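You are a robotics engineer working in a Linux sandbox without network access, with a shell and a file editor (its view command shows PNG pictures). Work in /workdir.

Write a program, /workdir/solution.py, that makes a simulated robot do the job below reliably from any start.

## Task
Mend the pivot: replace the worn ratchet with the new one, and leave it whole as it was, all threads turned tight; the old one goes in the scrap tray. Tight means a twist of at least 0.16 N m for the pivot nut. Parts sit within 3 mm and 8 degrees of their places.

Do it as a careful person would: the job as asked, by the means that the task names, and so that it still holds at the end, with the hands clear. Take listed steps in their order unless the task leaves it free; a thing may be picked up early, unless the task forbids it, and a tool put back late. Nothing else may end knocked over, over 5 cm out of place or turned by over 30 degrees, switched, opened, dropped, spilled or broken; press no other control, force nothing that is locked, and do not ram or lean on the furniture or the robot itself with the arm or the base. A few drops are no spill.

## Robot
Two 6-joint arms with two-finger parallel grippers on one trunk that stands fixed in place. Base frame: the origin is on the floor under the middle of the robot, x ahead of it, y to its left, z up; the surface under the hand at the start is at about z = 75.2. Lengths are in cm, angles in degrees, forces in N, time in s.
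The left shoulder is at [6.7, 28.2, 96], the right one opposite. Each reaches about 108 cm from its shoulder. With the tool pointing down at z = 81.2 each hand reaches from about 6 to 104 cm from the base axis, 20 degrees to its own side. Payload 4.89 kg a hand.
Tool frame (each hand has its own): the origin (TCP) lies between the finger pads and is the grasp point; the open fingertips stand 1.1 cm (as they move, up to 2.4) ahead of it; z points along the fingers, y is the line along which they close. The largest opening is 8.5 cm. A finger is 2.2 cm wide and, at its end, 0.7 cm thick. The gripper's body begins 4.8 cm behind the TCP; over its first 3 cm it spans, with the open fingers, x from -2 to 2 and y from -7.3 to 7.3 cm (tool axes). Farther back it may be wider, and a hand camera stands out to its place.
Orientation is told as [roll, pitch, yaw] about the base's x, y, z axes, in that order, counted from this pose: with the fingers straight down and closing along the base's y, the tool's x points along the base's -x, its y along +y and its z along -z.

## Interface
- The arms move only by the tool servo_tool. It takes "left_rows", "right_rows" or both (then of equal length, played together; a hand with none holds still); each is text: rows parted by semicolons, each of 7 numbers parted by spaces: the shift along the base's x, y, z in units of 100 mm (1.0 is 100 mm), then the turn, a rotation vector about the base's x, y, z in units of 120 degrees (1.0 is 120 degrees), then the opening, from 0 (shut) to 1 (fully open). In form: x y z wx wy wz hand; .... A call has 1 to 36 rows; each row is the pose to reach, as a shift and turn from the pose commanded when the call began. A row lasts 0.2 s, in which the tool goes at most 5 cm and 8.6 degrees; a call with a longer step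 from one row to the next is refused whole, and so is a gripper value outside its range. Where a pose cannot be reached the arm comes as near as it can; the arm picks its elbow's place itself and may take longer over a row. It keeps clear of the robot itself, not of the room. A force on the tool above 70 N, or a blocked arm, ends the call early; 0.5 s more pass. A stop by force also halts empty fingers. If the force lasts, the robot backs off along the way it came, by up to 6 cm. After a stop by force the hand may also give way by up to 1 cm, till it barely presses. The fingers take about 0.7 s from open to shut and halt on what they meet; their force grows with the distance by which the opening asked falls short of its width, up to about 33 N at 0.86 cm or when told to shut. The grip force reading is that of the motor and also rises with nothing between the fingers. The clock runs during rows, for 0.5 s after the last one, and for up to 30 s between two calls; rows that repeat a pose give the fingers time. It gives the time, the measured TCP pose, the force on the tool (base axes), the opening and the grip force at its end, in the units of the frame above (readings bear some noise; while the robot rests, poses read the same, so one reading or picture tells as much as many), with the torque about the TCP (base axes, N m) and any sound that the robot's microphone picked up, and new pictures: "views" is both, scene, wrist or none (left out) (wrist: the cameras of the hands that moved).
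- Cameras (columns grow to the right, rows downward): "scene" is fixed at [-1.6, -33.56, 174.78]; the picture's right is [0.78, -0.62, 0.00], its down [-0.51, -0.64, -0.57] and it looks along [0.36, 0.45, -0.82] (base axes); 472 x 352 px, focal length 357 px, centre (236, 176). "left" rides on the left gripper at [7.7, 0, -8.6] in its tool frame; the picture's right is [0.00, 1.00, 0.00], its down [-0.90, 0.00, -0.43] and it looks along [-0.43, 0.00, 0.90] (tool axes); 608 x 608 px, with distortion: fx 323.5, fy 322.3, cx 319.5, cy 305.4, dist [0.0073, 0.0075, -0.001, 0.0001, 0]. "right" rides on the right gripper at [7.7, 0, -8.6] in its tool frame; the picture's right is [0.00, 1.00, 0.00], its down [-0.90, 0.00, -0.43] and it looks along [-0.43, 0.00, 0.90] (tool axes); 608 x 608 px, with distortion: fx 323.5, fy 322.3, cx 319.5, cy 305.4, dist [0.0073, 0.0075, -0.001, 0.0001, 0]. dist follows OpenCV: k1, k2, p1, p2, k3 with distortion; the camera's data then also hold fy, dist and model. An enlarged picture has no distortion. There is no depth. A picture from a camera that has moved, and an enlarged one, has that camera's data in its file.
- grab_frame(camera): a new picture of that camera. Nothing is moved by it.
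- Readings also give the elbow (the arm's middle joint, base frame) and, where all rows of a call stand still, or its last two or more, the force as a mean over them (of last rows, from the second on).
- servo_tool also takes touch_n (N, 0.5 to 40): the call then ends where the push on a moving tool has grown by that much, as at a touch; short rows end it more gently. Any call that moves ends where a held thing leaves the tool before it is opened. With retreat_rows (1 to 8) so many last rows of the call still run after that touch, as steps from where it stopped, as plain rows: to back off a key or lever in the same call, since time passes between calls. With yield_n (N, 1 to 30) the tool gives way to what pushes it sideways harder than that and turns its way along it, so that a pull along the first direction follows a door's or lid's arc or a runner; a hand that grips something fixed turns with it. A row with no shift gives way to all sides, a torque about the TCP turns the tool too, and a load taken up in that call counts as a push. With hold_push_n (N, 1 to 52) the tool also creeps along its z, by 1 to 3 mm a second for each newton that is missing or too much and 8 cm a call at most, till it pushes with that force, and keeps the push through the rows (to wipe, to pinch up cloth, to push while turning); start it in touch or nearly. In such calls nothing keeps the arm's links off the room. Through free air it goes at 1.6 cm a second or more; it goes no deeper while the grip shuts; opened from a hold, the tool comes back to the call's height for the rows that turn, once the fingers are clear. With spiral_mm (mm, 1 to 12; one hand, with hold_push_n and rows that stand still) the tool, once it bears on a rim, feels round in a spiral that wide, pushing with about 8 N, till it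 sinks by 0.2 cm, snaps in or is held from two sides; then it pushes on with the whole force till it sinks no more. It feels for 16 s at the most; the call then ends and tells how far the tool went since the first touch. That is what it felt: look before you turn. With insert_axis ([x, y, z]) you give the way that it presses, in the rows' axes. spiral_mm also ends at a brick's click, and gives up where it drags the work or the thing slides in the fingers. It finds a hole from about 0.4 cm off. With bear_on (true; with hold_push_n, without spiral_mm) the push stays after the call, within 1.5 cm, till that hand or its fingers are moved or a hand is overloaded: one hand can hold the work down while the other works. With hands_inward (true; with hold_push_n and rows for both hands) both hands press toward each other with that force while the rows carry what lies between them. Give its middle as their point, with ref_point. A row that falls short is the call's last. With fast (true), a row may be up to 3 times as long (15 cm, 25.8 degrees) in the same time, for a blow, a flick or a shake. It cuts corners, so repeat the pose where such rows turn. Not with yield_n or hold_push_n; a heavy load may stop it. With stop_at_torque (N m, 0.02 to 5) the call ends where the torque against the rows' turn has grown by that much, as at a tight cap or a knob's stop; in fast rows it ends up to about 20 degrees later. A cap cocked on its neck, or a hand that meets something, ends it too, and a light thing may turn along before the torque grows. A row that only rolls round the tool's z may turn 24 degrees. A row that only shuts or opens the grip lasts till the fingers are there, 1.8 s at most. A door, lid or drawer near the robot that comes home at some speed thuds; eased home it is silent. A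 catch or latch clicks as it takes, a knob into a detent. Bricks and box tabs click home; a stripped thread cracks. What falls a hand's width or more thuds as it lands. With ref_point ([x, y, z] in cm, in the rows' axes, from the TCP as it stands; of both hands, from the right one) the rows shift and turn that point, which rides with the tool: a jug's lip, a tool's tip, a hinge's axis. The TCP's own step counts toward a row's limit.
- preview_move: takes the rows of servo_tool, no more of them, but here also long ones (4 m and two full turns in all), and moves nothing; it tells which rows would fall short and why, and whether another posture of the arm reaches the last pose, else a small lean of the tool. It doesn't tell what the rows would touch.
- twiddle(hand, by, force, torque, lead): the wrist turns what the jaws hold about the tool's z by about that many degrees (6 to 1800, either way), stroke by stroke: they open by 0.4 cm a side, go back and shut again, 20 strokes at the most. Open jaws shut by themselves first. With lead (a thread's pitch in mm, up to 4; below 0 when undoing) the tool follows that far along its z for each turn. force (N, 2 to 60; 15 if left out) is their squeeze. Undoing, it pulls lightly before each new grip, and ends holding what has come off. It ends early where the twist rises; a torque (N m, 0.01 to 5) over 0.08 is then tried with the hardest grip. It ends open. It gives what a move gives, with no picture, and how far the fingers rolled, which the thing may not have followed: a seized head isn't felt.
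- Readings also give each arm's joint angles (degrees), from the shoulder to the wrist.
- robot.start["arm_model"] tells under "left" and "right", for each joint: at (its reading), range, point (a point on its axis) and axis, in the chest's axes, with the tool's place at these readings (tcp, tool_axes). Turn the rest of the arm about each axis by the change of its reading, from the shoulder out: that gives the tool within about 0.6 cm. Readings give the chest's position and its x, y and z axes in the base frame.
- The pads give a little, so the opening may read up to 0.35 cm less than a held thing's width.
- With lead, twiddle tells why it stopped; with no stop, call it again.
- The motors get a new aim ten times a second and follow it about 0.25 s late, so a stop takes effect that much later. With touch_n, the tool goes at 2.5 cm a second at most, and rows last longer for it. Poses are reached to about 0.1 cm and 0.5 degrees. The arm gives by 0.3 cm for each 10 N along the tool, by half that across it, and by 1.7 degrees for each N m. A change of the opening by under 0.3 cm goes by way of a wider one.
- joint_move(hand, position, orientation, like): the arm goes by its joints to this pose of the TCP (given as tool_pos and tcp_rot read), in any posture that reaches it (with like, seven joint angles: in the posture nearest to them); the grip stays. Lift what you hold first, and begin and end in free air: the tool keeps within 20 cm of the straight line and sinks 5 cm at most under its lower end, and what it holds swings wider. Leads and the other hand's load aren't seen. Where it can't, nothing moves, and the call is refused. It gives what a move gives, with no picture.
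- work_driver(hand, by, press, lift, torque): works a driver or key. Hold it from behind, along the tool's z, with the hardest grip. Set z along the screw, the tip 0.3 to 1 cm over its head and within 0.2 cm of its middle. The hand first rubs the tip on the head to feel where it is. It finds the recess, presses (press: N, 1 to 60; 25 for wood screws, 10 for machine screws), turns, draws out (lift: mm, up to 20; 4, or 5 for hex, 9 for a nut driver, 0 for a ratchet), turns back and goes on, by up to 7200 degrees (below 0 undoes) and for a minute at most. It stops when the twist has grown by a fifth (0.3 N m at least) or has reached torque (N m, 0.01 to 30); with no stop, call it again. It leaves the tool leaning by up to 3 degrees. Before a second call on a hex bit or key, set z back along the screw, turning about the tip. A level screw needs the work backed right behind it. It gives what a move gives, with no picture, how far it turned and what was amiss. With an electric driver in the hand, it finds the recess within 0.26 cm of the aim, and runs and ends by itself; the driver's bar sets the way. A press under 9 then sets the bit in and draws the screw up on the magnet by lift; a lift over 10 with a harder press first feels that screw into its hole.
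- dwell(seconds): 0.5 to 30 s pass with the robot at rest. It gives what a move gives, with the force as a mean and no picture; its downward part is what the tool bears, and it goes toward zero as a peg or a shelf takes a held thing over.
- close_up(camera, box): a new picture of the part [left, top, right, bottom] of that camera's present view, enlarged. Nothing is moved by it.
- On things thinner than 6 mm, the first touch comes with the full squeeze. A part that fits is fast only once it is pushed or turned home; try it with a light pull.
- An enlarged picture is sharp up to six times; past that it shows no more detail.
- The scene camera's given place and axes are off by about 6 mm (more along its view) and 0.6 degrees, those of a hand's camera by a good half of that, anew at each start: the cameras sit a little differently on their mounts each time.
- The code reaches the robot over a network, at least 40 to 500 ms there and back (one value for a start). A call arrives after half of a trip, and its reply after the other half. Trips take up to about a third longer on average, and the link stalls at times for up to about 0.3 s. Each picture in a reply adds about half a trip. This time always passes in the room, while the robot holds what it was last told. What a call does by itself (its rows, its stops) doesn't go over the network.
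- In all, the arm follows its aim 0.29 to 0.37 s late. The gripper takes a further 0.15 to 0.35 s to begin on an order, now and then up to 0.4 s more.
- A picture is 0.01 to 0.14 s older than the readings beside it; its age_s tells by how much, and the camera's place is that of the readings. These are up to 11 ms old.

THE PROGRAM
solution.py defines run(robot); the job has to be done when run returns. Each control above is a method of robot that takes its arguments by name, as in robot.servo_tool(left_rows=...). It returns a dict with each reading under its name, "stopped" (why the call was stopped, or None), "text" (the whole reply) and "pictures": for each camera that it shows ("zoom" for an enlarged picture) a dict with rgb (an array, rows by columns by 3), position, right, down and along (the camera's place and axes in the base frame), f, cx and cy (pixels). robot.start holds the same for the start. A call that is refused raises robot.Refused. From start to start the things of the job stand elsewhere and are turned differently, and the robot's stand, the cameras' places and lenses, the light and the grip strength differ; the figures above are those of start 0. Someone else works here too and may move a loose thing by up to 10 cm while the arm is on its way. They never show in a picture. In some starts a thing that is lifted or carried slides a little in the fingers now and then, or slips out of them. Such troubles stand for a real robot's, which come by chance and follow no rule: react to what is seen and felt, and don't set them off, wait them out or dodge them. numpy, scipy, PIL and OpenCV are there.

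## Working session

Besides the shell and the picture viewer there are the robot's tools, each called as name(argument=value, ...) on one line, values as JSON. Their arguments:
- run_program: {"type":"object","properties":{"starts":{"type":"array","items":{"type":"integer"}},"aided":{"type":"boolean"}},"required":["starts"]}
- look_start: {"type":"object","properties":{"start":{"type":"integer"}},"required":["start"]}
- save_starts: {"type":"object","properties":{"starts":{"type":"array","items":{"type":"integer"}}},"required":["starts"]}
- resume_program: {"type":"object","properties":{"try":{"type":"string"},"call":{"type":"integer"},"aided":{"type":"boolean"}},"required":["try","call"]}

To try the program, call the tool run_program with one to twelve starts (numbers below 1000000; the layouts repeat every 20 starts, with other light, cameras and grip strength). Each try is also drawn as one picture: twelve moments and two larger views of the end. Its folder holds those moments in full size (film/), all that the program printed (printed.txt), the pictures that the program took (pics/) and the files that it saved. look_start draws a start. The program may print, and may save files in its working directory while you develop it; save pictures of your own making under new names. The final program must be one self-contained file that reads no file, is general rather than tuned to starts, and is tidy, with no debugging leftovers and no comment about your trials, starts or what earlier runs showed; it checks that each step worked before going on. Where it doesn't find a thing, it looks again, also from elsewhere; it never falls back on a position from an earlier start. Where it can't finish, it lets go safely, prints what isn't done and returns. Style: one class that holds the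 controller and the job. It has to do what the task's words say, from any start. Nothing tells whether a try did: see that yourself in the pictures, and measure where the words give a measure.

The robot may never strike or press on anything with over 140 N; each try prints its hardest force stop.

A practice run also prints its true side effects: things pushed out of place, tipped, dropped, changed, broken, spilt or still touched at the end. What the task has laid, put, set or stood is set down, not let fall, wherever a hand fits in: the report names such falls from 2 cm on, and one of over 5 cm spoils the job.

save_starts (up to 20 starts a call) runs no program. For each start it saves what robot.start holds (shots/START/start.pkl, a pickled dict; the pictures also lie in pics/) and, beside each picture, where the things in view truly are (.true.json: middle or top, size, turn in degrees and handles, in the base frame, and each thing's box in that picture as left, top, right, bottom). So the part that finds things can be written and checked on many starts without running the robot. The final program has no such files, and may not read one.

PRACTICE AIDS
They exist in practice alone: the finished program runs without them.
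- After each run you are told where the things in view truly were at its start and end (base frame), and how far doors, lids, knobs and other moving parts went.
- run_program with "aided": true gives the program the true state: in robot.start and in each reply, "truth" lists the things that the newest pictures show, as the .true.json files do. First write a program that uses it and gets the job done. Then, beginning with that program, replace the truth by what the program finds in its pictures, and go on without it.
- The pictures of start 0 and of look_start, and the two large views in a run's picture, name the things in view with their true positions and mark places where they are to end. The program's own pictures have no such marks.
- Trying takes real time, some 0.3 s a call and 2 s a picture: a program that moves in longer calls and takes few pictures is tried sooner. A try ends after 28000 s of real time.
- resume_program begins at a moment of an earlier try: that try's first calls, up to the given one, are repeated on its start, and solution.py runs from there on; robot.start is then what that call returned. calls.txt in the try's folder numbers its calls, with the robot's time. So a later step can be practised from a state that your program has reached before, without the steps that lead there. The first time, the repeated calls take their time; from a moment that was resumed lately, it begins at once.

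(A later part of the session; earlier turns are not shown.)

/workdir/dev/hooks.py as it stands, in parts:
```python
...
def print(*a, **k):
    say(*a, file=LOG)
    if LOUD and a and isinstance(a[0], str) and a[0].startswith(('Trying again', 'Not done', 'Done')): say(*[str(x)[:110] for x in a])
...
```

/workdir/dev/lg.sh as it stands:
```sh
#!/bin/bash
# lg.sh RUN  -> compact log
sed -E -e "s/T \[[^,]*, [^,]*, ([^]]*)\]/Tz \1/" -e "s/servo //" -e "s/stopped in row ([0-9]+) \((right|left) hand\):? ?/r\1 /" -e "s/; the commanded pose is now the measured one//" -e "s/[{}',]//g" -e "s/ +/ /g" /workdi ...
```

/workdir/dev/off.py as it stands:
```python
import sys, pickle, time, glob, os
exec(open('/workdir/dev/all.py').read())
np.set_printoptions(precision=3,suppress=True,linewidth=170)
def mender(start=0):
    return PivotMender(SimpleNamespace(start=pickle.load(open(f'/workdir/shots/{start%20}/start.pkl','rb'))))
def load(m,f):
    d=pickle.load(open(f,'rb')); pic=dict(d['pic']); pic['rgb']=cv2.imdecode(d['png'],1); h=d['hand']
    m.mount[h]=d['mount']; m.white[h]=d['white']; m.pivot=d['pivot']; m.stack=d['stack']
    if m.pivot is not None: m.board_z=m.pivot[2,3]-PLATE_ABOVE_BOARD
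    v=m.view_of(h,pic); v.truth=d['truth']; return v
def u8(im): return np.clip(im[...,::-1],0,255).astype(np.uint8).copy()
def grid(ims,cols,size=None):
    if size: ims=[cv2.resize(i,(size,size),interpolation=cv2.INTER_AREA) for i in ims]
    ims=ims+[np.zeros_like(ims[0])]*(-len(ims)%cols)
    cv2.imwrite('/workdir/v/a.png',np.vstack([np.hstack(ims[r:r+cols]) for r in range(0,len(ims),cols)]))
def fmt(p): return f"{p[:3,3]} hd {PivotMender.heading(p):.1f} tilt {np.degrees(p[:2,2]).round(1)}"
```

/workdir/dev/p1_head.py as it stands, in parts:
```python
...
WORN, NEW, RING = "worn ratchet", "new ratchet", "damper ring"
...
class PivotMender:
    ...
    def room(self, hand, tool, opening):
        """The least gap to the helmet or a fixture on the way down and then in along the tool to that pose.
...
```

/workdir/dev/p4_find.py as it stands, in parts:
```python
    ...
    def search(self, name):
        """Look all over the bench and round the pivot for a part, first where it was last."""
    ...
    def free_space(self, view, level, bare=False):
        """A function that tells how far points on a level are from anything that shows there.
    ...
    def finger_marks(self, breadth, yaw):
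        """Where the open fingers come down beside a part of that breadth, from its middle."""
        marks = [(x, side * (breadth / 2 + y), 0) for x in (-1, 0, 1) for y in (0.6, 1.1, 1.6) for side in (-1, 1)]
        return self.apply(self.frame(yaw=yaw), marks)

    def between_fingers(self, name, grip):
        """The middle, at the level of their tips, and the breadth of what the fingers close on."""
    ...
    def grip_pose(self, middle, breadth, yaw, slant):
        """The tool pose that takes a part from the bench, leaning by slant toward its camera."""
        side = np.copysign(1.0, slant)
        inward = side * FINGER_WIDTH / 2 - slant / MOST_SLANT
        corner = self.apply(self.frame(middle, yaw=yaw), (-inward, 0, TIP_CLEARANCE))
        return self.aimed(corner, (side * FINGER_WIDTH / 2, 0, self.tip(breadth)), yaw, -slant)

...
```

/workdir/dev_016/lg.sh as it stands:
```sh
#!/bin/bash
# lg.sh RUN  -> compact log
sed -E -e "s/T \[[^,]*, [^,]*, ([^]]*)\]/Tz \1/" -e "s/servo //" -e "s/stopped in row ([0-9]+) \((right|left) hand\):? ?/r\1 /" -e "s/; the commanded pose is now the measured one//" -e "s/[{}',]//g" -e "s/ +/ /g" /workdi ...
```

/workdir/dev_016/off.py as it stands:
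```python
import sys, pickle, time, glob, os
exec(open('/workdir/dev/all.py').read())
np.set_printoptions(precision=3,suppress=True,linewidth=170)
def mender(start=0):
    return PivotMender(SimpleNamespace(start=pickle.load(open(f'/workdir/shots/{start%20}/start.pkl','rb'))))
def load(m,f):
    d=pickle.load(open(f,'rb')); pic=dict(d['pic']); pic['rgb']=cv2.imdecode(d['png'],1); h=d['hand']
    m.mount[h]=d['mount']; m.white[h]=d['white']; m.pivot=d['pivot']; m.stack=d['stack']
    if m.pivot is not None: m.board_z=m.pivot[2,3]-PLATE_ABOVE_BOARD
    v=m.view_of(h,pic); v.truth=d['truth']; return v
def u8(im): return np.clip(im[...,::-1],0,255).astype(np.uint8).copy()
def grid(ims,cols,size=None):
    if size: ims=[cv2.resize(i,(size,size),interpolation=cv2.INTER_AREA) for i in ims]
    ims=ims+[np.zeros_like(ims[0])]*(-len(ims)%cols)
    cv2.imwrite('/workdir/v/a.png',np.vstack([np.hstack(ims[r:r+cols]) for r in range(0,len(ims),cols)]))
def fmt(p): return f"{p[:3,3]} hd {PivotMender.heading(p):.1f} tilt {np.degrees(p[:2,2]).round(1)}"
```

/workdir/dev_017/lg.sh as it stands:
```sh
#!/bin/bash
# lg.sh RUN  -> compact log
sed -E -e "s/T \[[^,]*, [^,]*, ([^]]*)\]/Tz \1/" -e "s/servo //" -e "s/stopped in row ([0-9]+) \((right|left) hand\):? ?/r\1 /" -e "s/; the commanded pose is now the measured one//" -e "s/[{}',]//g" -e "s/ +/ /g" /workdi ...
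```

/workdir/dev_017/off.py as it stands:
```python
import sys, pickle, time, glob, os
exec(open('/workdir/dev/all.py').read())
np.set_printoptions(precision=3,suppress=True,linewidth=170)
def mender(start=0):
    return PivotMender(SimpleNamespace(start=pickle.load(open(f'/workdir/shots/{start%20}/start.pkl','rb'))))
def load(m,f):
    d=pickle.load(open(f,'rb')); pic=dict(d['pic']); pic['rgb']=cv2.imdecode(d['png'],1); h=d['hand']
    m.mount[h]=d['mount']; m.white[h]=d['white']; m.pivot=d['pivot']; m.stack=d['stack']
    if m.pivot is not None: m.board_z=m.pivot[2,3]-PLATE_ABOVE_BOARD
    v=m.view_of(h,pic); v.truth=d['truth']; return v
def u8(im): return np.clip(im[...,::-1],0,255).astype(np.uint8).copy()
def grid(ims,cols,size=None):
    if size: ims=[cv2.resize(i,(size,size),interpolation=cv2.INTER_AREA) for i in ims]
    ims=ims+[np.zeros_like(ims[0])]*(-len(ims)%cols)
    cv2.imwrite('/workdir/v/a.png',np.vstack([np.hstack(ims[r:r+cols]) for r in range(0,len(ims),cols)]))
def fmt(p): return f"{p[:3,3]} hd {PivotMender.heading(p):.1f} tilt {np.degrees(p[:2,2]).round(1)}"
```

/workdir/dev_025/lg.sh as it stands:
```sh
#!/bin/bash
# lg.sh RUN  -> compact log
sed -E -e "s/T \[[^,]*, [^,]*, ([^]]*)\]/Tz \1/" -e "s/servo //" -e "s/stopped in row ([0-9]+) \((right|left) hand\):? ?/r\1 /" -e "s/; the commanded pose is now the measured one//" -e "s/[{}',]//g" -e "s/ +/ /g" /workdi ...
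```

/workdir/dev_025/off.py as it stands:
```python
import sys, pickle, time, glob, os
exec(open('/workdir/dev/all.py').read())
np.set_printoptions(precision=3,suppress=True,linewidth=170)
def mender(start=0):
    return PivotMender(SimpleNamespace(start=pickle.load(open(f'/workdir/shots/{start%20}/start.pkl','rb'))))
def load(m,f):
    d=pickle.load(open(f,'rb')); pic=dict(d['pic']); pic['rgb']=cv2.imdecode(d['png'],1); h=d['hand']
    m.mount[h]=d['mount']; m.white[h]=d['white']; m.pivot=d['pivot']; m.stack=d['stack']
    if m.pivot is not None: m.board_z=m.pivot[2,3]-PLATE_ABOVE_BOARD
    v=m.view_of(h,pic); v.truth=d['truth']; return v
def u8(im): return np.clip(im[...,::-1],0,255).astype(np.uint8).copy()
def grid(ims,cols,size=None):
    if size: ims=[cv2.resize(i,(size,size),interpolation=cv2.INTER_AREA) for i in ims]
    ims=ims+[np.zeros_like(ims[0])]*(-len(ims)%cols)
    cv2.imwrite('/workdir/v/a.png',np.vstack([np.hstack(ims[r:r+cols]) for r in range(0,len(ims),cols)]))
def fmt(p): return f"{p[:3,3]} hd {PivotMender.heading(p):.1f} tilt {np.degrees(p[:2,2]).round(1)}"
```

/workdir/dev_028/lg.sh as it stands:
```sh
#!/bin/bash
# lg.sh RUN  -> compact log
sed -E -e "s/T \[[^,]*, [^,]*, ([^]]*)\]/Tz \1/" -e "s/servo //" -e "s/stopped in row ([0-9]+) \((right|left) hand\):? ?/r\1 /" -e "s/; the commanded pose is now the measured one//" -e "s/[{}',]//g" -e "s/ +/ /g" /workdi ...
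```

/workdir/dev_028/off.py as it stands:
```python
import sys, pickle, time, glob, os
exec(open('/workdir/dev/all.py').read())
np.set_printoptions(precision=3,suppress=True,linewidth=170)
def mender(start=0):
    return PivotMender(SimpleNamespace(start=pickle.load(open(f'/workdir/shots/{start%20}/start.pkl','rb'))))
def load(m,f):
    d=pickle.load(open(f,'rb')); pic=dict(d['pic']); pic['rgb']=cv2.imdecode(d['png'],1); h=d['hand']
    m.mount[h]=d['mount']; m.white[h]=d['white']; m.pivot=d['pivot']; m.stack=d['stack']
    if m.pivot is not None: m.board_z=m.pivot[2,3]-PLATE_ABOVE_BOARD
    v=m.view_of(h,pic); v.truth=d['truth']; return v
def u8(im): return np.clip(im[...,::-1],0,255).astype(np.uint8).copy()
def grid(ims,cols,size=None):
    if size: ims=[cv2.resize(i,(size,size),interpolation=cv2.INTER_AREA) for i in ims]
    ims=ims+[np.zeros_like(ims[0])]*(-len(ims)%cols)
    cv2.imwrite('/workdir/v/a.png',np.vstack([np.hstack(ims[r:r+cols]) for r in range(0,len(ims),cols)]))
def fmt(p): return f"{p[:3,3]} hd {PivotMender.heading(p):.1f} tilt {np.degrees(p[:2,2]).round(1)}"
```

run_program(starts=[56,57,58,59,60,61,62,63,64,65,66,67])

```text
start 56: the program ran to its end; ended at 733 s after 339 calls; force stops 0; side effects: none; picture: runs/043_start56/film.png
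truly, at the start (base frame, cm): new ratchet middle [31.0, -19.0, 76.9], turned -90.0 degrees; visor carrier middle [47.9, 0.7, 104.7], turned -90.0 degrees; pivot cover middle [47.9, -0.6, 105.4], turned -90.0 degrees; pawl middle [47.9, -3.6, 103.6], turned -90.0 degrees; pivot nut middle [47.9, -0.5, 106.3], turned -90.0 degrees; worn ratchet middle [47.9, -0.6, 103.4], turned -90.0 degrees; scrap tray top [32.1, 14.8, 76.2], turned -90.0 degrees; green helmet middle [48.2, -0.8, 91.9], turned -90.0 degrees
truly, at the end (base frame, cm): new ratchet middle [48.0, -0.8, 103.4], turned 0.0 degrees; visor carrier middle [48.0, 0.4, 104.7], turned -90.0 degrees; pivot cover middle [48.0, -0.8, 105.4], turned -90.0 degrees; pawl middle [48.0, -3.8, 103.5], turned -90.0 degrees; pivot nut middle [48.0, -0.8, 106.3], turned 84.0 degrees; worn ratchet middle [31.8, 14.9, 76.5], turned 134.0 degrees; scrap tray top [32.1, 14.8, 76.2], turned -90.0 degrees; green cloth middle [35.8, 33.4, 76.9]; green helmet middle [48.2, -0.8, 91.9], turned -90.0 degrees; divider middle [46.5, -44.7, 78.8], turned 0.0 degrees
The nut holds a twist of 0.35 N m.
Done: the new ratchet is in, the nut is tight, and the worn ratchet is in the tray.

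start 57: the program ran to its end; ended at 793 s after 371 calls; force stops 0; side effects: none; picture: runs/043_start57/film.png
truly, at the start (base frame, cm): new ratchet middle [31.0, -19.0, 76.9], turned -90.0 degrees; visor carrier middle [47.9, 0.6, 104.7], turned -90.0 degrees; pivot cover middle [47.9, -0.6, 105.4], turned -90.0 degrees; pawl middle [47.9, -3.6, 103.6], turned -90.0 degrees; pivot nut middle [47.9, -0.5, 106.3], turned -90.0 degrees; worn ratchet middle [47.9, -0.6, 103.4], turned -90.0 degrees; scrap tray top [32.1, 14.8, 76.2], turned -90.0 degrees; green helmet middle [48.2, -0.8, 91.9], turned -90.0 degrees
truly, at the end (base frame, cm): new ratchet middle [48.0, -0.7, 103.4], turned 1.0 degrees; visor carrier middle [48.0, 0.6, 104.7], turned -91.0 degrees; pivot cover middle [48.0, -0.8, 105.4], turned -90.0 degrees; pawl middle [47.9, -3.7, 103.5], turned -90.0 degrees; pivot nut middle [48.0, -0.7, 106.3], turned 85.0 degrees; worn ratchet middle [32.1, 14.8, 76.5], turned 136.0 degrees; scrap tray top [32.1, 14.8, 76.2], turned -90.0 degrees; green cloth middle [35.8, 33.4, 76.9]; green helmet middle [48.2, -0.8, 91.9], turned -90.0 degrees; divider middle [46.5, -44.7, 78.8], turned 0.0 degrees
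The nut holds a twist of 0.33 N m.
Done: the new ratchet is in, the nut is tight, and the worn ratchet is in the tray.

start 58: the program ran to its end; ended at 785 s after 335 calls; force stops 0; side effects: none; picture: runs/043_start58/film.png
truly, at the start (base frame, cm): new ratchet middle [31.0, -19.0, 76.9], turned -90.0 degrees; visor carrier middle [47.9, 0.6, 104.7], turned -90.0 degrees; pivot cover middle [47.9, -0.6, 105.4], turned -90.0 degrees; pawl middle [47.9, -3.6, 103.6], turned -90.0 degrees; pivot nut middle [47.9, -0.5, 106.3], turned -90.0 degrees; worn ratchet middle [47.9, -0.6, 103.4], turned -90.0 degrees; scrap tray top [32.1, 14.8, 76.2], turned -90.0 degrees; green helmet middle [48.2, -0.8, 91.9], turned -90.0 degrees
truly, at the end (base frame, cm): new ratchet middle [47.9, -0.6, 103.4], turned 0.0 degrees; damper ring middle [48.0, -0.7, 104.1], turned -90.0 degrees; visor carrier middle [48.0, 0.6, 104.7], turned -91.0 degrees; pivot cover middle [48.0, -0.6, 105.4], turned -82.0 degrees; pawl middle [47.9, -3.7, 103.6], turned -90.0 degrees; pivot nut middle [48.0, -0.6, 106.3], turned 86.0 degrees; worn ratchet middle [32.1, 14.8, 76.5], turned 135.0 degrees; scrap tray top [32.1, 14.8, 76.2], turned -90.0 degrees; green cloth middle [35.8, 33.4, 76.9]; green helmet middle [48.2, -0.8, 91.9], turned -90.0 degrees; divider middle [46.5, -44.7, 78.8], turned 0.0 degrees
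The nut holds a twist of 0.30 N m.
Done: the new ratchet is in, the nut is tight, and the worn ratchet is in the tray.

start 59: the program ran to its end; ended at 682 s after 335 calls; force stops 0; side effects: none; picture: runs/043_start59/film.png
truly, at the start (base frame, cm): new ratchet middle [31.0, -19.0, 76.9], turned -90.0 degrees; visor carrier middle [47.9, 0.6, 104.7], turned -90.0 degrees; pivot cover middle [47.9, -0.6, 105.4], turned -90.0 degrees; pawl middle [47.9, -3.6, 103.6], turned -90.0 degrees; pivot nut middle [47.9, -0.5, 106.3], turned -90.0 degrees; worn ratchet middle [47.9, -0.6, 103.4], turned -90.0 degrees; scrap tray top [32.1, 14.8, 76.2], turned -90.0 degrees; green helmet middle [48.2, -0.8, 91.9], turned -90.0 degrees
truly, at the end (base frame, cm): new ratchet middle [47.9, -0.6, 103.4], turned 0.0 degrees; visor carrier middle [48.0, 0.6, 104.7], turned -90.0 degrees; pivot cover middle [48.0, -0.6, 105.4], turned -89.0 degrees; pawl middle [47.9, -3.7, 103.6], turned -90.0 degrees; pivot nut middle [48.0, -0.6, 106.3], turned 87.0 degrees; worn ratchet middle [32.1, 14.9, 76.5], turned 135.0 degrees; scrap tray top [32.1, 14.8, 76.2], turned -90.0 degrees; green cloth middle [35.8, 33.4, 76.9]; green helmet middle [48.2, -0.8, 91.9], turned -90.0 degrees; divider middle [46.5, -44.7, 78.8], turned 0.0 degrees
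The nut holds a twist of 0.30 N m.
Done: the new ratchet is in, the nut is tight, and the worn ratchet is in the tray.

start 60: the program ran to its end; ended at 786 s after 353 calls; force stops 0; side effects: none; picture: runs/043_start60/film.png
truly, at the start (base frame, cm): new ratchet middle [26.0, -14.0, 76.9], turned -90.0 degrees; visor carrier middle [42.9, 5.6, 104.7], turned -90.0 degrees; pivot cover middle [42.9, 4.4, 105.4], turned -90.0 degrees; pawl middle [42.9, 1.4, 103.6], turned -90.0 degrees; pivot nut middle [42.9, 4.5, 106.3], turned -90.0 degrees; worn ratchet middle [42.9, 4.4, 103.4], turned -90.0 degrees; scrap tray top [27.1, 19.8, 76.2], turned -90.0 degrees; green helmet middle [43.2, 4.2, 91.9], turned -90.0 degrees
truly, at the end (base frame, cm): new ratchet middle [43.0, 4.3, 103.4], turned 0.0 degrees; visor carrier middle [43.0, 5.5, 104.7], turned -90.0 degrees; pivot cover middle [43.1, 4.3, 105.4], turned -90.0 degrees; pawl middle [42.9, 1.3, 103.5], turned -90.0 degrees; pivot nut middle [43.0, 4.3, 106.3], turned 83.0 degrees; worn ratchet middle [26.9, 20.0, 76.5], turned 135.0 degrees; scrap tray top [27.1, 19.8, 76.2], turned -90.0 degrees; divider middle [41.5, -39.7, 78.8], turned 0.0 degrees; green helmet middle [43.2, 4.2, 91.9], turned -90.0 degrees; green cloth middle [30.8, 38.4, 76.9]; pink cloth middle [46.1, 36.2, 76.4]
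The nut holds a twist of 0.35 N m.
Done: the new ratchet is in, the nut is tight, and the worn ratchet is in the tray.

start 61: the program ran to its end; ended at 724 s after 347 calls; force stops 0; side effects: none; picture: runs/043_start61/film.png
truly, at the start (base frame, cm): new ratchet middle [31.0, -19.0, 76.9], turned -90.0 degrees; visor carrier middle [47.9, 0.7, 104.7], turned -90.0 degrees; pivot cover middle [47.9, -0.6, 105.4], turned -90.0 degrees; pawl middle [47.9, -3.6, 103.6], turned -90.0 degrees; pivot nut middle [47.9, -0.5, 106.3], turned -90.0 degrees; worn ratchet middle [47.9, -0.6, 103.4], turned -90.0 degrees; scrap tray top [32.1, 14.8, 76.2], turned -90.0 degrees; green helmet middle [48.2, -0.8, 91.9], turned -90.0 degrees
truly, at the end (base frame, cm): new ratchet middle [47.9, -0.5, 103.4], turned -1.0 degrees; visor carrier middle [48.0, 0.7, 104.7], turned -90.0 degrees; pivot cover middle [48.0, -0.5, 105.4], turned -90.0 degrees; pawl middle [47.9, -3.6, 103.6], turned -90.0 degrees; pivot nut middle [48.0, -0.5, 106.3], turned 86.0 degrees; worn ratchet middle [31.8, 14.8, 76.5], turned 122.0 degrees; scrap tray top [32.1, 14.8, 76.2], turned -90.0 degrees; green cloth middle [35.8, 33.4, 76.9]; green helmet middle [48.2, -0.8, 91.9], turned -90.0 degrees; divider middle [46.5, -44.7, 78.8], turned 0.0 degrees
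The nut holds a twist of 0.36 N m.
Done: the new ratchet is in, the nut is tight, and the worn ratchet is in the tray.

start 62: the program ran to its end; ended at 685 s after 352 calls; force stops 0; side effects: none; picture: runs/043_start62/film.png
truly, at the start (base frame, cm): new ratchet middle [31.0, -29.0, 76.9], turned -90.0 degrees; visor carrier middle [47.9, -9.4, 104.7], turned -90.0 degrees; pivot cover middle [47.9, -10.6, 105.4], turned -90.0 degrees; pawl middle [47.9, -13.6, 103.6], turned -90.0 degrees; pivot nut middle [47.9, -10.5, 106.3], turned -90.0 degrees; worn ratchet middle [47.9, -10.6, 103.4], turned -90.0 degrees; scrap tray top [32.1, 4.8, 76.2], turned -90.0 degrees; green helmet middle [48.2, -10.8, 91.9], turned -90.0 degrees
truly, at the end (base frame, cm): new ratchet middle [47.9, -10.7, 103.4], turned 0.0 degrees; damper ring middle [47.9, -10.7, 104.1], turned -77.0 degrees; visor carrier middle [48.0, -9.4, 104.7], turned -90.0 degrees; pivot cover middle [48.0, -10.7, 105.4], turned -65.0 degrees; pawl middle [47.9, -13.7, 103.6], turned -90.0 degrees; pivot nut middle [47.9, -10.7, 106.3], turned 175.0 degrees; worn ratchet middle [32.0, 4.8, 76.5], turned 147.0 degrees; scrap tray top [32.1, 4.8, 76.2], turned -90.0 degrees; green helmet middle [48.2, -10.8, 91.9], turned -90.0 degrees; green cloth middle [35.8, 23.4, 76.9]
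The nut holds a twist of 0.35 N m.
Done: the new ratchet is in, the nut is tight, and the worn ratchet is in the tray.

start 63: the program ran to its end; ended at 774 s after 336 calls; force stops 0; side effects: none; picture: runs/043_start63/film.png
truly, at the start (base frame, cm): new ratchet middle [26.0, -19.0, 76.9], turned -90.0 degrees; visor carrier middle [42.9, 0.6, 104.7], turned -90.0 degrees; pivot cover middle [42.9, -0.6, 105.4], turned -90.0 degrees; pawl middle [42.9, -3.6, 103.6], turned -90.0 degrees; pivot nut middle [42.9, -0.5, 106.3], turned -90.0 degrees; worn ratchet middle [42.9, -0.6, 103.4], turned -90.0 degrees; scrap tray top [27.1, 14.8, 76.2], turned -90.0 degrees; green helmet middle [43.2, -0.8, 91.9], turned -90.0 degrees
truly, at the end (base frame, cm): new ratchet middle [42.9, -0.7, 103.4], turned 1.0 degrees; visor carrier middle [43.0, 0.5, 104.7], turned -91.0 degrees; pivot cover middle [43.0, -0.7, 105.4], turned -91.0 degrees; pawl middle [42.9, -3.7, 103.6], turned -90.0 degrees; pivot nut middle [43.0, -0.7, 106.3], turned 86.0 degrees; worn ratchet middle [26.9, 15.0, 76.5], turned 137.0 degrees; scrap tray top [27.1, 14.8, 76.2], turned -90.0 degrees; green helmet middle [43.2, -0.8, 91.9], turned -90.0 degrees; green cloth middle [30.8, 33.4, 76.9]; divider middle [41.5, -44.7, 78.8], turned 0.0 degrees; pink cloth middle [46.1, 31.2, 76.4]
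The nut holds a twist of 0.31 N m.
Done: the new ratchet is in, the nut is tight, and the worn ratchet is in the tray.

start 64: the program ran to its end; ended at 772 s after 337 calls; force stops 0; side effects: none; picture: runs/043_start64/film.png
truly, at the start (base frame, cm): new ratchet middle [31.0, -14.0, 76.9], turned -90.0 degrees; visor carrier middle [47.9, 5.6, 104.7], turned -90.0 degrees; pivot cover middle [47.9, 4.4, 105.4], turned -90.0 degrees; pawl middle [47.9, 1.4, 103.6], turned -90.0 degrees; pivot nut middle [47.9, 4.5, 106.3], turned -90.0 degrees; worn ratchet middle [47.9, 4.4, 103.4], turned -90.0 degrees; scrap tray top [32.1, 19.8, 76.2], turned -90.0 degrees; green helmet middle [48.2, 4.2, 91.9], turned -90.0 degrees
truly, at the end (base frame, cm): new ratchet middle [47.9, 4.3, 103.4], turned 0.0 degrees; visor carrier middle [48.0, 5.7, 104.7], turned -90.0 degrees; pivot cover middle [48.0, 4.4, 105.4], turned -90.0 degrees; pawl middle [47.9, 1.4, 103.6], turned -90.0 degrees; pivot nut middle [47.9, 4.4, 106.3], turned 86.0 degrees; worn ratchet middle [32.0, 20.0, 76.5], turned 135.0 degrees; scrap tray top [32.1, 19.8, 76.2], turned -90.0 degrees; green cloth middle [35.8, 38.4, 76.9]; divider middle [46.5, -39.7, 78.8], turned 0.0 degrees; green helmet middle [48.2, 4.2, 91.9], turned -90.0 degrees
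The nut holds a twist of 0.33 N m.
Done: the new ratchet is in, the nut is tight, and the worn ratchet is in the tray.

start 65: the program ran to its end; ended at 776 s after 334 calls; force stops 0; side effects: none; picture: runs/043_start65/film.png
truly, at the start (base frame, cm): new ratchet middle [31.0, -19.0, 76.9], turned -90.0 degrees; visor carrier middle [47.9, 0.6, 104.7], turned -90.0 degrees; pivot cover middle [47.9, -0.6, 105.4], turned -90.0 degrees; pawl middle [47.9, -3.6, 103.6], turned -90.0 degrees; pivot nut middle [47.9, -0.5, 106.3], turned -90.0 degrees; worn ratchet middle [47.9, -0.6, 103.4], turned -90.0 degrees; scrap tray top [32.1, 14.8, 76.2], turned -90.0 degrees; green helmet middle [48.2, -0.8, 91.9], turned -90.0 degrees
truly, at the end (base frame, cm): new ratchet middle [48.0, -0.6, 103.4], turned -1.0 degrees; damper ring middle [48.0, -0.6, 104.0], turned -69.0 degrees; visor carrier middle [48.0, 0.6, 104.7], turned -91.0 degrees; pivot cover middle [48.0, -0.6, 105.4], turned -117.0 degrees; pawl middle [47.9, -3.7, 103.6], turned -90.0 degrees; pivot nut middle [48.0, -0.7, 106.3], turned 86.0 degrees; worn ratchet middle [32.0, 14.9, 76.5], turned 135.0 degrees; scrap tray top [32.1, 14.8, 76.2], turned -90.0 degrees; green cloth middle [35.8, 33.4, 76.9]; green helmet middle [48.2, -0.8, 91.9], turned -90.0 degrees; divider middle [46.5, -44.7, 78.8], turned 0.0 degrees
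The nut holds a twist of 0.35 N m.
Done: the new ratchet is in, the nut is tight, and the worn ratchet is in the tray.

start 66: the program ran to its end; ended at 754 s after 335 calls; force stops 0; side effects: none; picture: runs/043_start66/film.png
truly, at the start (base frame, cm): new ratchet middle [31.0, -29.0, 76.9], turned -90.0 degrees; visor carrier middle [47.9, -9.4, 104.7], turned -90.0 degrees; pivot cover middle [47.9, -10.6, 105.4], turned -90.0 degrees; pawl middle [47.9, -13.6, 103.6], turned -90.0 degrees; pivot nut middle [47.9, -10.5, 106.3], turned -90.0 degrees; worn ratchet middle [47.9, -10.6, 103.4], turned -90.0 degrees; scrap tray top [32.1, 4.8, 76.2], turned -90.0 degrees; green helmet middle [48.2, -10.8, 91.9], turned -90.0 degrees
truly, at the end (base frame, cm): new ratchet middle [47.9, -10.6, 103.4], turned 0.0 degrees; damper ring middle [48.0, -10.5, 104.0], turned -89.0 degrees; visor carrier middle [48.0, -9.3, 104.7], turned -88.0 degrees; pivot cover middle [48.1, -10.6, 105.4], turned -88.0 degrees; pawl middle [48.0, -13.6, 103.6], turned -89.0 degrees; pivot nut middle [48.0, -10.6, 106.3], turned 176.0 degrees; worn ratchet middle [32.0, 4.9, 76.5], turned 136.0 degrees; scrap tray top [32.1, 4.8, 76.2], turned -90.0 degrees; green helmet middle [48.2, -10.8, 91.8], turned -89.0 degrees; green cloth middle [35.8, 23.4, 76.9]
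The nut holds a twist of 0.31 N m.
Done: the new ratchet is in, the nut is tight, and the worn ratchet is in the tray.

start 67: the program ran to its end; ended at 772 s after 353 calls; force stops 0; side effects: none; picture: runs/043_start67/film.png
truly, at the start (base frame, cm): new ratchet middle [26.0, -19.0, 76.9], turned -90.0 degrees; visor carrier middle [42.9, 0.7, 104.7], turned -90.0 degrees; pivot cover middle [42.9, -0.6, 105.4], turned -90.0 degrees; pawl middle [42.9, -3.6, 103.6], turned -90.0 degrees; pivot nut middle [42.9, -0.5, 106.3], turned -90.0 degrees; worn ratchet middle [42.9, -0.6, 103.4], turned -90.0 degrees; scrap tray top [27.1, 14.8, 76.2], turned -90.0 degrees; green helmet middle [43.2, -0.8, 91.9], turned -90.0 degrees
truly, at the end (base frame, cm): new ratchet middle [42.9, -0.6, 103.4], turned -2.0 degrees; visor carrier middle [43.0, 0.5, 104.7], turned -91.0 degrees; pivot cover middle [43.0, -0.7, 105.4], turned -93.0 degrees; pawl middle [42.9, -3.7, 103.6], turned -90.0 degrees; pivot nut middle [43.0, -0.7, 106.3], turned 175.0 degrees; worn ratchet middle [27.1, 15.0, 76.5], turned 137.0 degrees; scrap tray top [27.1, 14.8, 76.2], turned -90.0 degrees; green helmet middle [43.2, -0.8, 91.9], turned -90.0 degrees; green cloth middle [30.8, 33.4, 76.9]; divider middle [41.5, -44.7, 78.8], turned 0.0 degrees; pink cloth middle [46.1, 31.2, 76.4]
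Trying again: the pivot nut is not where it was.
The nut holds a twist of 0.33 N m.
Done: the new ratchet is in, the nut is tight, and the worn ratchet is in the tray.
```

```bash
cd /workdir; grep -h "plan new" runs/033_start*/log.txt runs/041_start*/log.txt | head -30; dev/lg.sh 033_start32 | sed -n '/step 1:/,/step 2:/p' | cut -c1-170; dev/lg.sh 033_start32 | sed -n '/step 6:/,/step 8:/p' | grep -E "see |g [1-9][0-9]" | cut -c1-190
```

```text
   plan new ratchet [-16.787 -18.353 -26.429] right -1 0 0.0
   plan new ratchet [-16.784 -18.403 -26.425] right 0 0 0.0
   plan new ratchet [-16.847 -18.488 -26.418] right 0 0 0.0
   plan new ratchet [-16.808 -18.355 -26.43 ] right 0 0 0.0
   plan new ratchet [-16.838 -18.495 -26.269] right -1 0 0.0
   plan new ratchet [-16.901 -18.494 -26.349] right 1 0 0.0
   plan new ratchet [-16.803 -18.471 -26.404] right 0 0 0.0
   plan new ratchet [-16.874 -18.426 -26.625] right 1 0 0.0
   plan new ratchet [-16.798 -18.443 -26.383] right 0 0 0.0
   plan new ratchet [-16.886 -18.386 -26.519] right -1 0 0.0
   plan new ratchet [-16.798 -18.319 -26.604] right 0 0 0.0
   plan new ratchet [-16.813 -18.281 -26.606] right 1 0 0.0
   plan new ratchet [-16.82  -18.355 -26.46 ] right -1 0 0.0
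   plan new ratchet [-15.361 -21.989 -27.335] right -1 0 0.0
   plan new ratchet [-15.364 -22.006 -27.284] right -46 0 0.0
   plan new ratchet [-15.323 -22.015 -27.279] right 90 0 -0.7
   plan new ratchet [-16.938 -18.379 -26.395] right 0 0 0.0
   plan new ratchet [-16.938 -18.396 -26.462] right 0 0 0.0
   plan new ratchet [-16.808 -18.343 -26.466] right 0 0 0.0
   plan new ratchet [-16.848 -18.452 -26.49 ] right -1 0 0.0
   plan new ratchet [ -4.55  -21.72  -25.191] right 44 0 -0.7
   plan new ratchet [ -4.564 -21.724 -25.322] right -44 -12 0.0
   plan new ratchet [ -4.561 -21.712 -25.362] right 91 0 0.0
   plan new ratchet [ 18.644 -55.097 -28.065] right 91 0 0.0
   plan new ratchet [-16.737 -18.38  -26.502] right 0 0 0.0
   plan new ratchet [ 17.72   -9.221 -26.876] right 60 36 -0.7
   plan new ratchet [ 17.821  -9.165 -27.098] right 30 0 -0.7
   plan new ratchet [ 17.77   -9.229 -26.984] right 30 0 -0.7
   plan new ratchet [ 17.79   -9.217 -27.017] right 60 36 -0.7
   plan new ratchet [ 17.818  -9.211 -27.127] right 30 0 -0.7
===== step 1: find the new ratchet
#67 t=141 r [32.8 -19.58 111.93] [-0.1 0.0 89.6] F [0.1 0.1 -0.2] Tz 0.02 o 8.51 g 0.1 
 guesses v69 ref None new ratchet at [-16.9 -18.1 -26.8] 5 cpu 2.6 
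#70 t=149 r [43.59 -19.68 111.93] [0.0 0.0 89.7] F [0.2 -0.3 0.6] Tz -0.02 o 8.51 g 0.1 
#72 t=152 r [32.98 -19.57 111.92] [-0.2 0.0 89.6] F [-0.4 0.4 0.2] Tz 0.04 o 8.51 g 0.1 
 see v[69 71] new ratchet: match 0.82 support 0.92 [ 31.03 -18.992 76.661] hd -62.1 tilt [-0.2 -0.5] 
 see v[69 71] new ratchet: match 0.80 support 0.92 [ 31.031 -18.992 76.661] hd -162.1 tilt [-0.2 -0.5] 
 see v[69 71] new ratchet: match 0.84 support 0.92 [ 31.03 -18.993 76.662] hd 38.0 tilt [-0.1 -0.4] 
 see v[69 71] new ratchet: match 0.87 support 0.92 [ 31.029 -18.993 76.661] hd -2.0 tilt [-0. -0.4] 
 see v[69 71] new ratchet: match 0.49 support 0.92 [ 31.03 -18.991 76.661] hd -82.1 tilt [-0.2 -0.6] 
 RECOGNISED new ratchet [ 31. -19. 77.] lean 1 
 plan new ratchet [-16.787 -18.353 -26.429] right -1 0 0.0
== state072 real 204s stack [worn ratchet damper ring visor carrier pivot cover pivot nut] held right: None left: None pivot [ 47.817 -0.639 103.09 ] hd 89.4 tilt [1.1 1.
===== step 2: take off the pivot nut
 see v[171] worn ratchet: match 0.53 support 0.58 [ 47.961 -0.51 102.802] hd 89.4 tilt [-0.3 1. ] 
#174 t=445 l [48.0 -0.31 105.62] [1.5 1.6 89.4] F [-0.4 0.3 -0.8] Tz -0.02 o 4.01 g 38.1 
#175 t=450 l [48.12 -0.2 110.16] [1.5 1.6 89.4] F [0.0 0.2 -0.6] Tz 0.02 o 4.01 g 37.8 touch_n: 8.0 
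#176 t=454 l [32.06 14.93 100.43] [0.4 -0.1 0.1] F [-0.3 -0.2 -0.2] Tz 0.02 o 4.01 g 37.8 
#177 t=462 l [32.14 14.8 82.83] [0.3 -0.1 0.2] F [0.0 -0.3 0.0] Tz 0.02 o 4.01 g 38.0 touch_n: 8.0 
#178 t=465 l [32.03 14.75 80.09] [0.3 -0.1 0.2] F [0.5 0.2 0.2] Tz 0.01 o 4.01 g 37.3 touch_n: 3.0 
#179 t=468 l [32.03 14.74 78.75] [0.3 -0.1 0.2] F [-0.3 -0.2 0.6] Tz 0.01 o 4.01 g 37.4 touch_n: 3.0 STOP r11 touch 
 see v[182] worn ratchet: match 0.84 support 0.78 [32.034 14.658 75.882] hd 0.2 tilt [ 0.3 -0.3] 
 see v[188] stud and guide pin: match 0.79 support 0.80 [ 47.835 -0.624 103.083] hd 90.5 tilt [1.7 1.6] 
 see v[188] stud and guide pin: match 0.79 support 0.91 [ 47.851 -0.633 103.089] hd 90.6 tilt [1.3 1.1] 
 see v[191] new ratchet: match 1.02 support 0.96 [ 30.976 -19.063 76.672] hd -62.0 tilt [-0.2 0.1] 
 see v[191 193] new ratchet: match 1.03 support 0.95 [ 30.988 -19.062 76.64 ] hd -62.0 tilt [-0.6 0.1] 
#196 t=511 r [31.07 -19.03 78.85] [0.0 0.0 -0.5] F [0.0 -0.5 0.3] Tz 0.0 o 4.02 g 37.7 
#197 t=514 r [31.07 -19.04 80.72] [0.0 0.0 -0.5] F [-0.2 0.2 -0.4] Tz 0.0 o 4.02 g 37.4 touch_n: 8.0 
#198 t=519 r [48.03 -0.49 110.5] [1.3 1.2 90.2] F [-0.2 -0.3 0.0] Tz -0.01 o 4.02 g 38.4 
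#199 t=520 r [48.04 -0.46 110.2] [1.3 1.2 90.7] F [-0.9 -0.1 0.2] Tz -0.03 o 4.02 g 38.3 
 see v[200] new ratchet: match 0.89 support 0.94 [ 47.955 -0.625 108.043] hd 29.2 tilt [-0.8 1.1] in tool [-0.11 -0.008 -2.183] hd -61.5 tilt [-0. 2.] 
#201 t=523 r [48.06 -0.36 109.44] [1.3 1.2 90.7] F [0.0 0.1 0.4] Tz 0.01 o 4.02 g 37.7 
#202 t=530 r [47.98 -0.41 105.32] [1.3 1.2 90.7] F [-0.1 0.1 0.9] Tz 0.03 o 4.02 g 37.6 touch_n: 3.0 STOP r34 touch 
 see v[206] new ratchet: match 0.71 support 0.87 [ 47.868 -0.581 103.131] hd 89.2 tilt [1. 0.8] 
```

View /workdir/runs/043_start67/film.png

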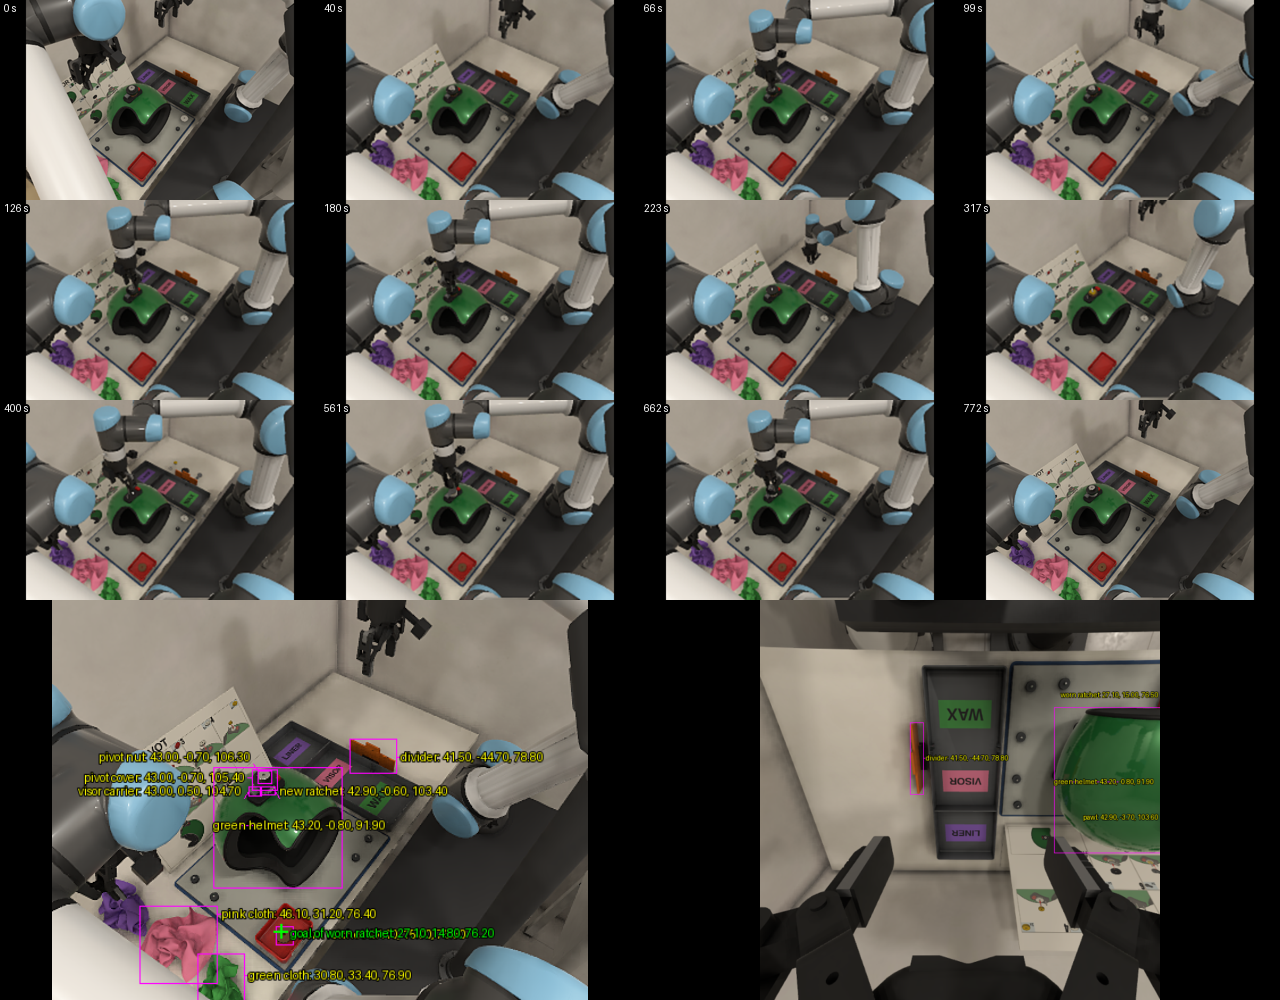

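```bash
cd /workdir; cat > dev/t35.py <<'E'
exec(open('/workdir/dev/off.py').read())
import re
ims=[]
for s in (32,40,42,43,34):
    m=mender(s); fs=sorted(glob.glob(f'runs/033_start{s}/state*.pkl')); vars(m).update(pickle.load(open(fs[3],'rb'))); P=m.pivot[:3,3]
    n=int(re.search(r'guesses v(\d+) ref None new',open(f'runs/033_start{s}/log.txt').read())[1])
    v=load(m,f'runs/033_start{s}/v{n-1:03d}.pkl'); pose=m.lying.pop(NEW).pose
    gap=m.free_space(v,pose[2,3]+0.7); out=[]
    for yaw in (-90,-10,0,10,70,90,110):
        g=SimpleNamespace(pose=pose,hand='right',yaw=yaw,slant=0.,shift=0.); mid,br=m.between_fingers(NEW,g)
        out.append((yaw,round(float((gap(mid+m.finger_marks(br,yaw))<0.15).mean()),2),round(m.room('right',m.grip_pose(mid,br,yaw,0.),br+1.2),1)))
    print(s,P.round(),out)
m=mender(32)
grid([u8(load(m,f'runs/033_start32/v{n:03d}.pkl').image) for n in (69,171,206)],3,540)
E
python3 dev/t35.py
```

```text
32 [ 48.  -1. 103.] [(-90, 0.17, -0.1), (-10, 0.06, 0.8), (0, 0.0, 1.3), (10, 0.06, 2.0), (70, 0.22, 3.3), (90, 0.17, 3.3), (110, 0.06, 2.1)]
40 [ 43.   4. 103.] [(-90, 0.28, 0.1), (-10, 0.0, 0.8), (0, 0.0, 1.4), (10, 0.0, 2.0), (70, 0.17, 3.2), (90, 0.28, 3.2), (110, 0.11, 2.0)]
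42 [ 48. -11. 103.] [(-90, 0.28, -0.0), (-10, 0.06, 0.8), (0, 0.0, 1.3), (10, 0.06, 2.0), (70, 0.17, 3.2), (90, 0.28, 3.2), (110, 0.11, 2.0)]
43 [ 43.  -0. 103.] [(-90, 0.22, 0.1), (-10, 0.0, 0.7), (0, 0.0, 1.3), (10, 0.0, 2.0), (70, 0.17, 3.1), (90, 0.22, 3.1), (110, 0.11, 1.9)]
34 [ 48.  -1. 103.] [(-90, 0.28, -0.0), (-10, 0.0, 0.9), (0, 0.0, 1.4), (10, 0.06, 2.1), (70, 0.17, 3.4), (90, 0.28, 3.4), (110, 0.06, 2.2)]
```

View /workdir/v/a.png

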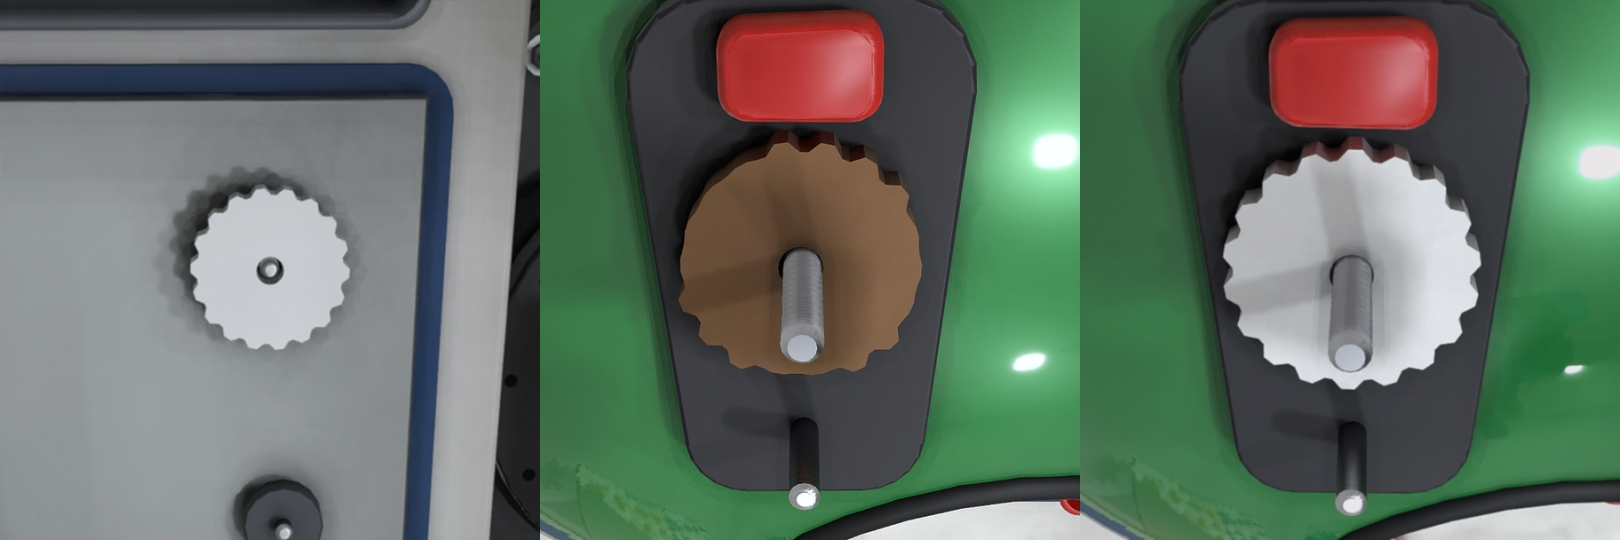

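```bash
cd /workdir && cmp solution.py dev/final_043.py && wc -l solution.py && grep -n "awkward" -r dev/p*.py
```

```text
1661 solution.py
dev/p4_find.py:357:    def awkwardness(self, name, grip):
dev/p4_find.py:398:            cost = (4 * crowded + 2.5 * self.repetition(grip) + self.awkwardness(name, grip)
```

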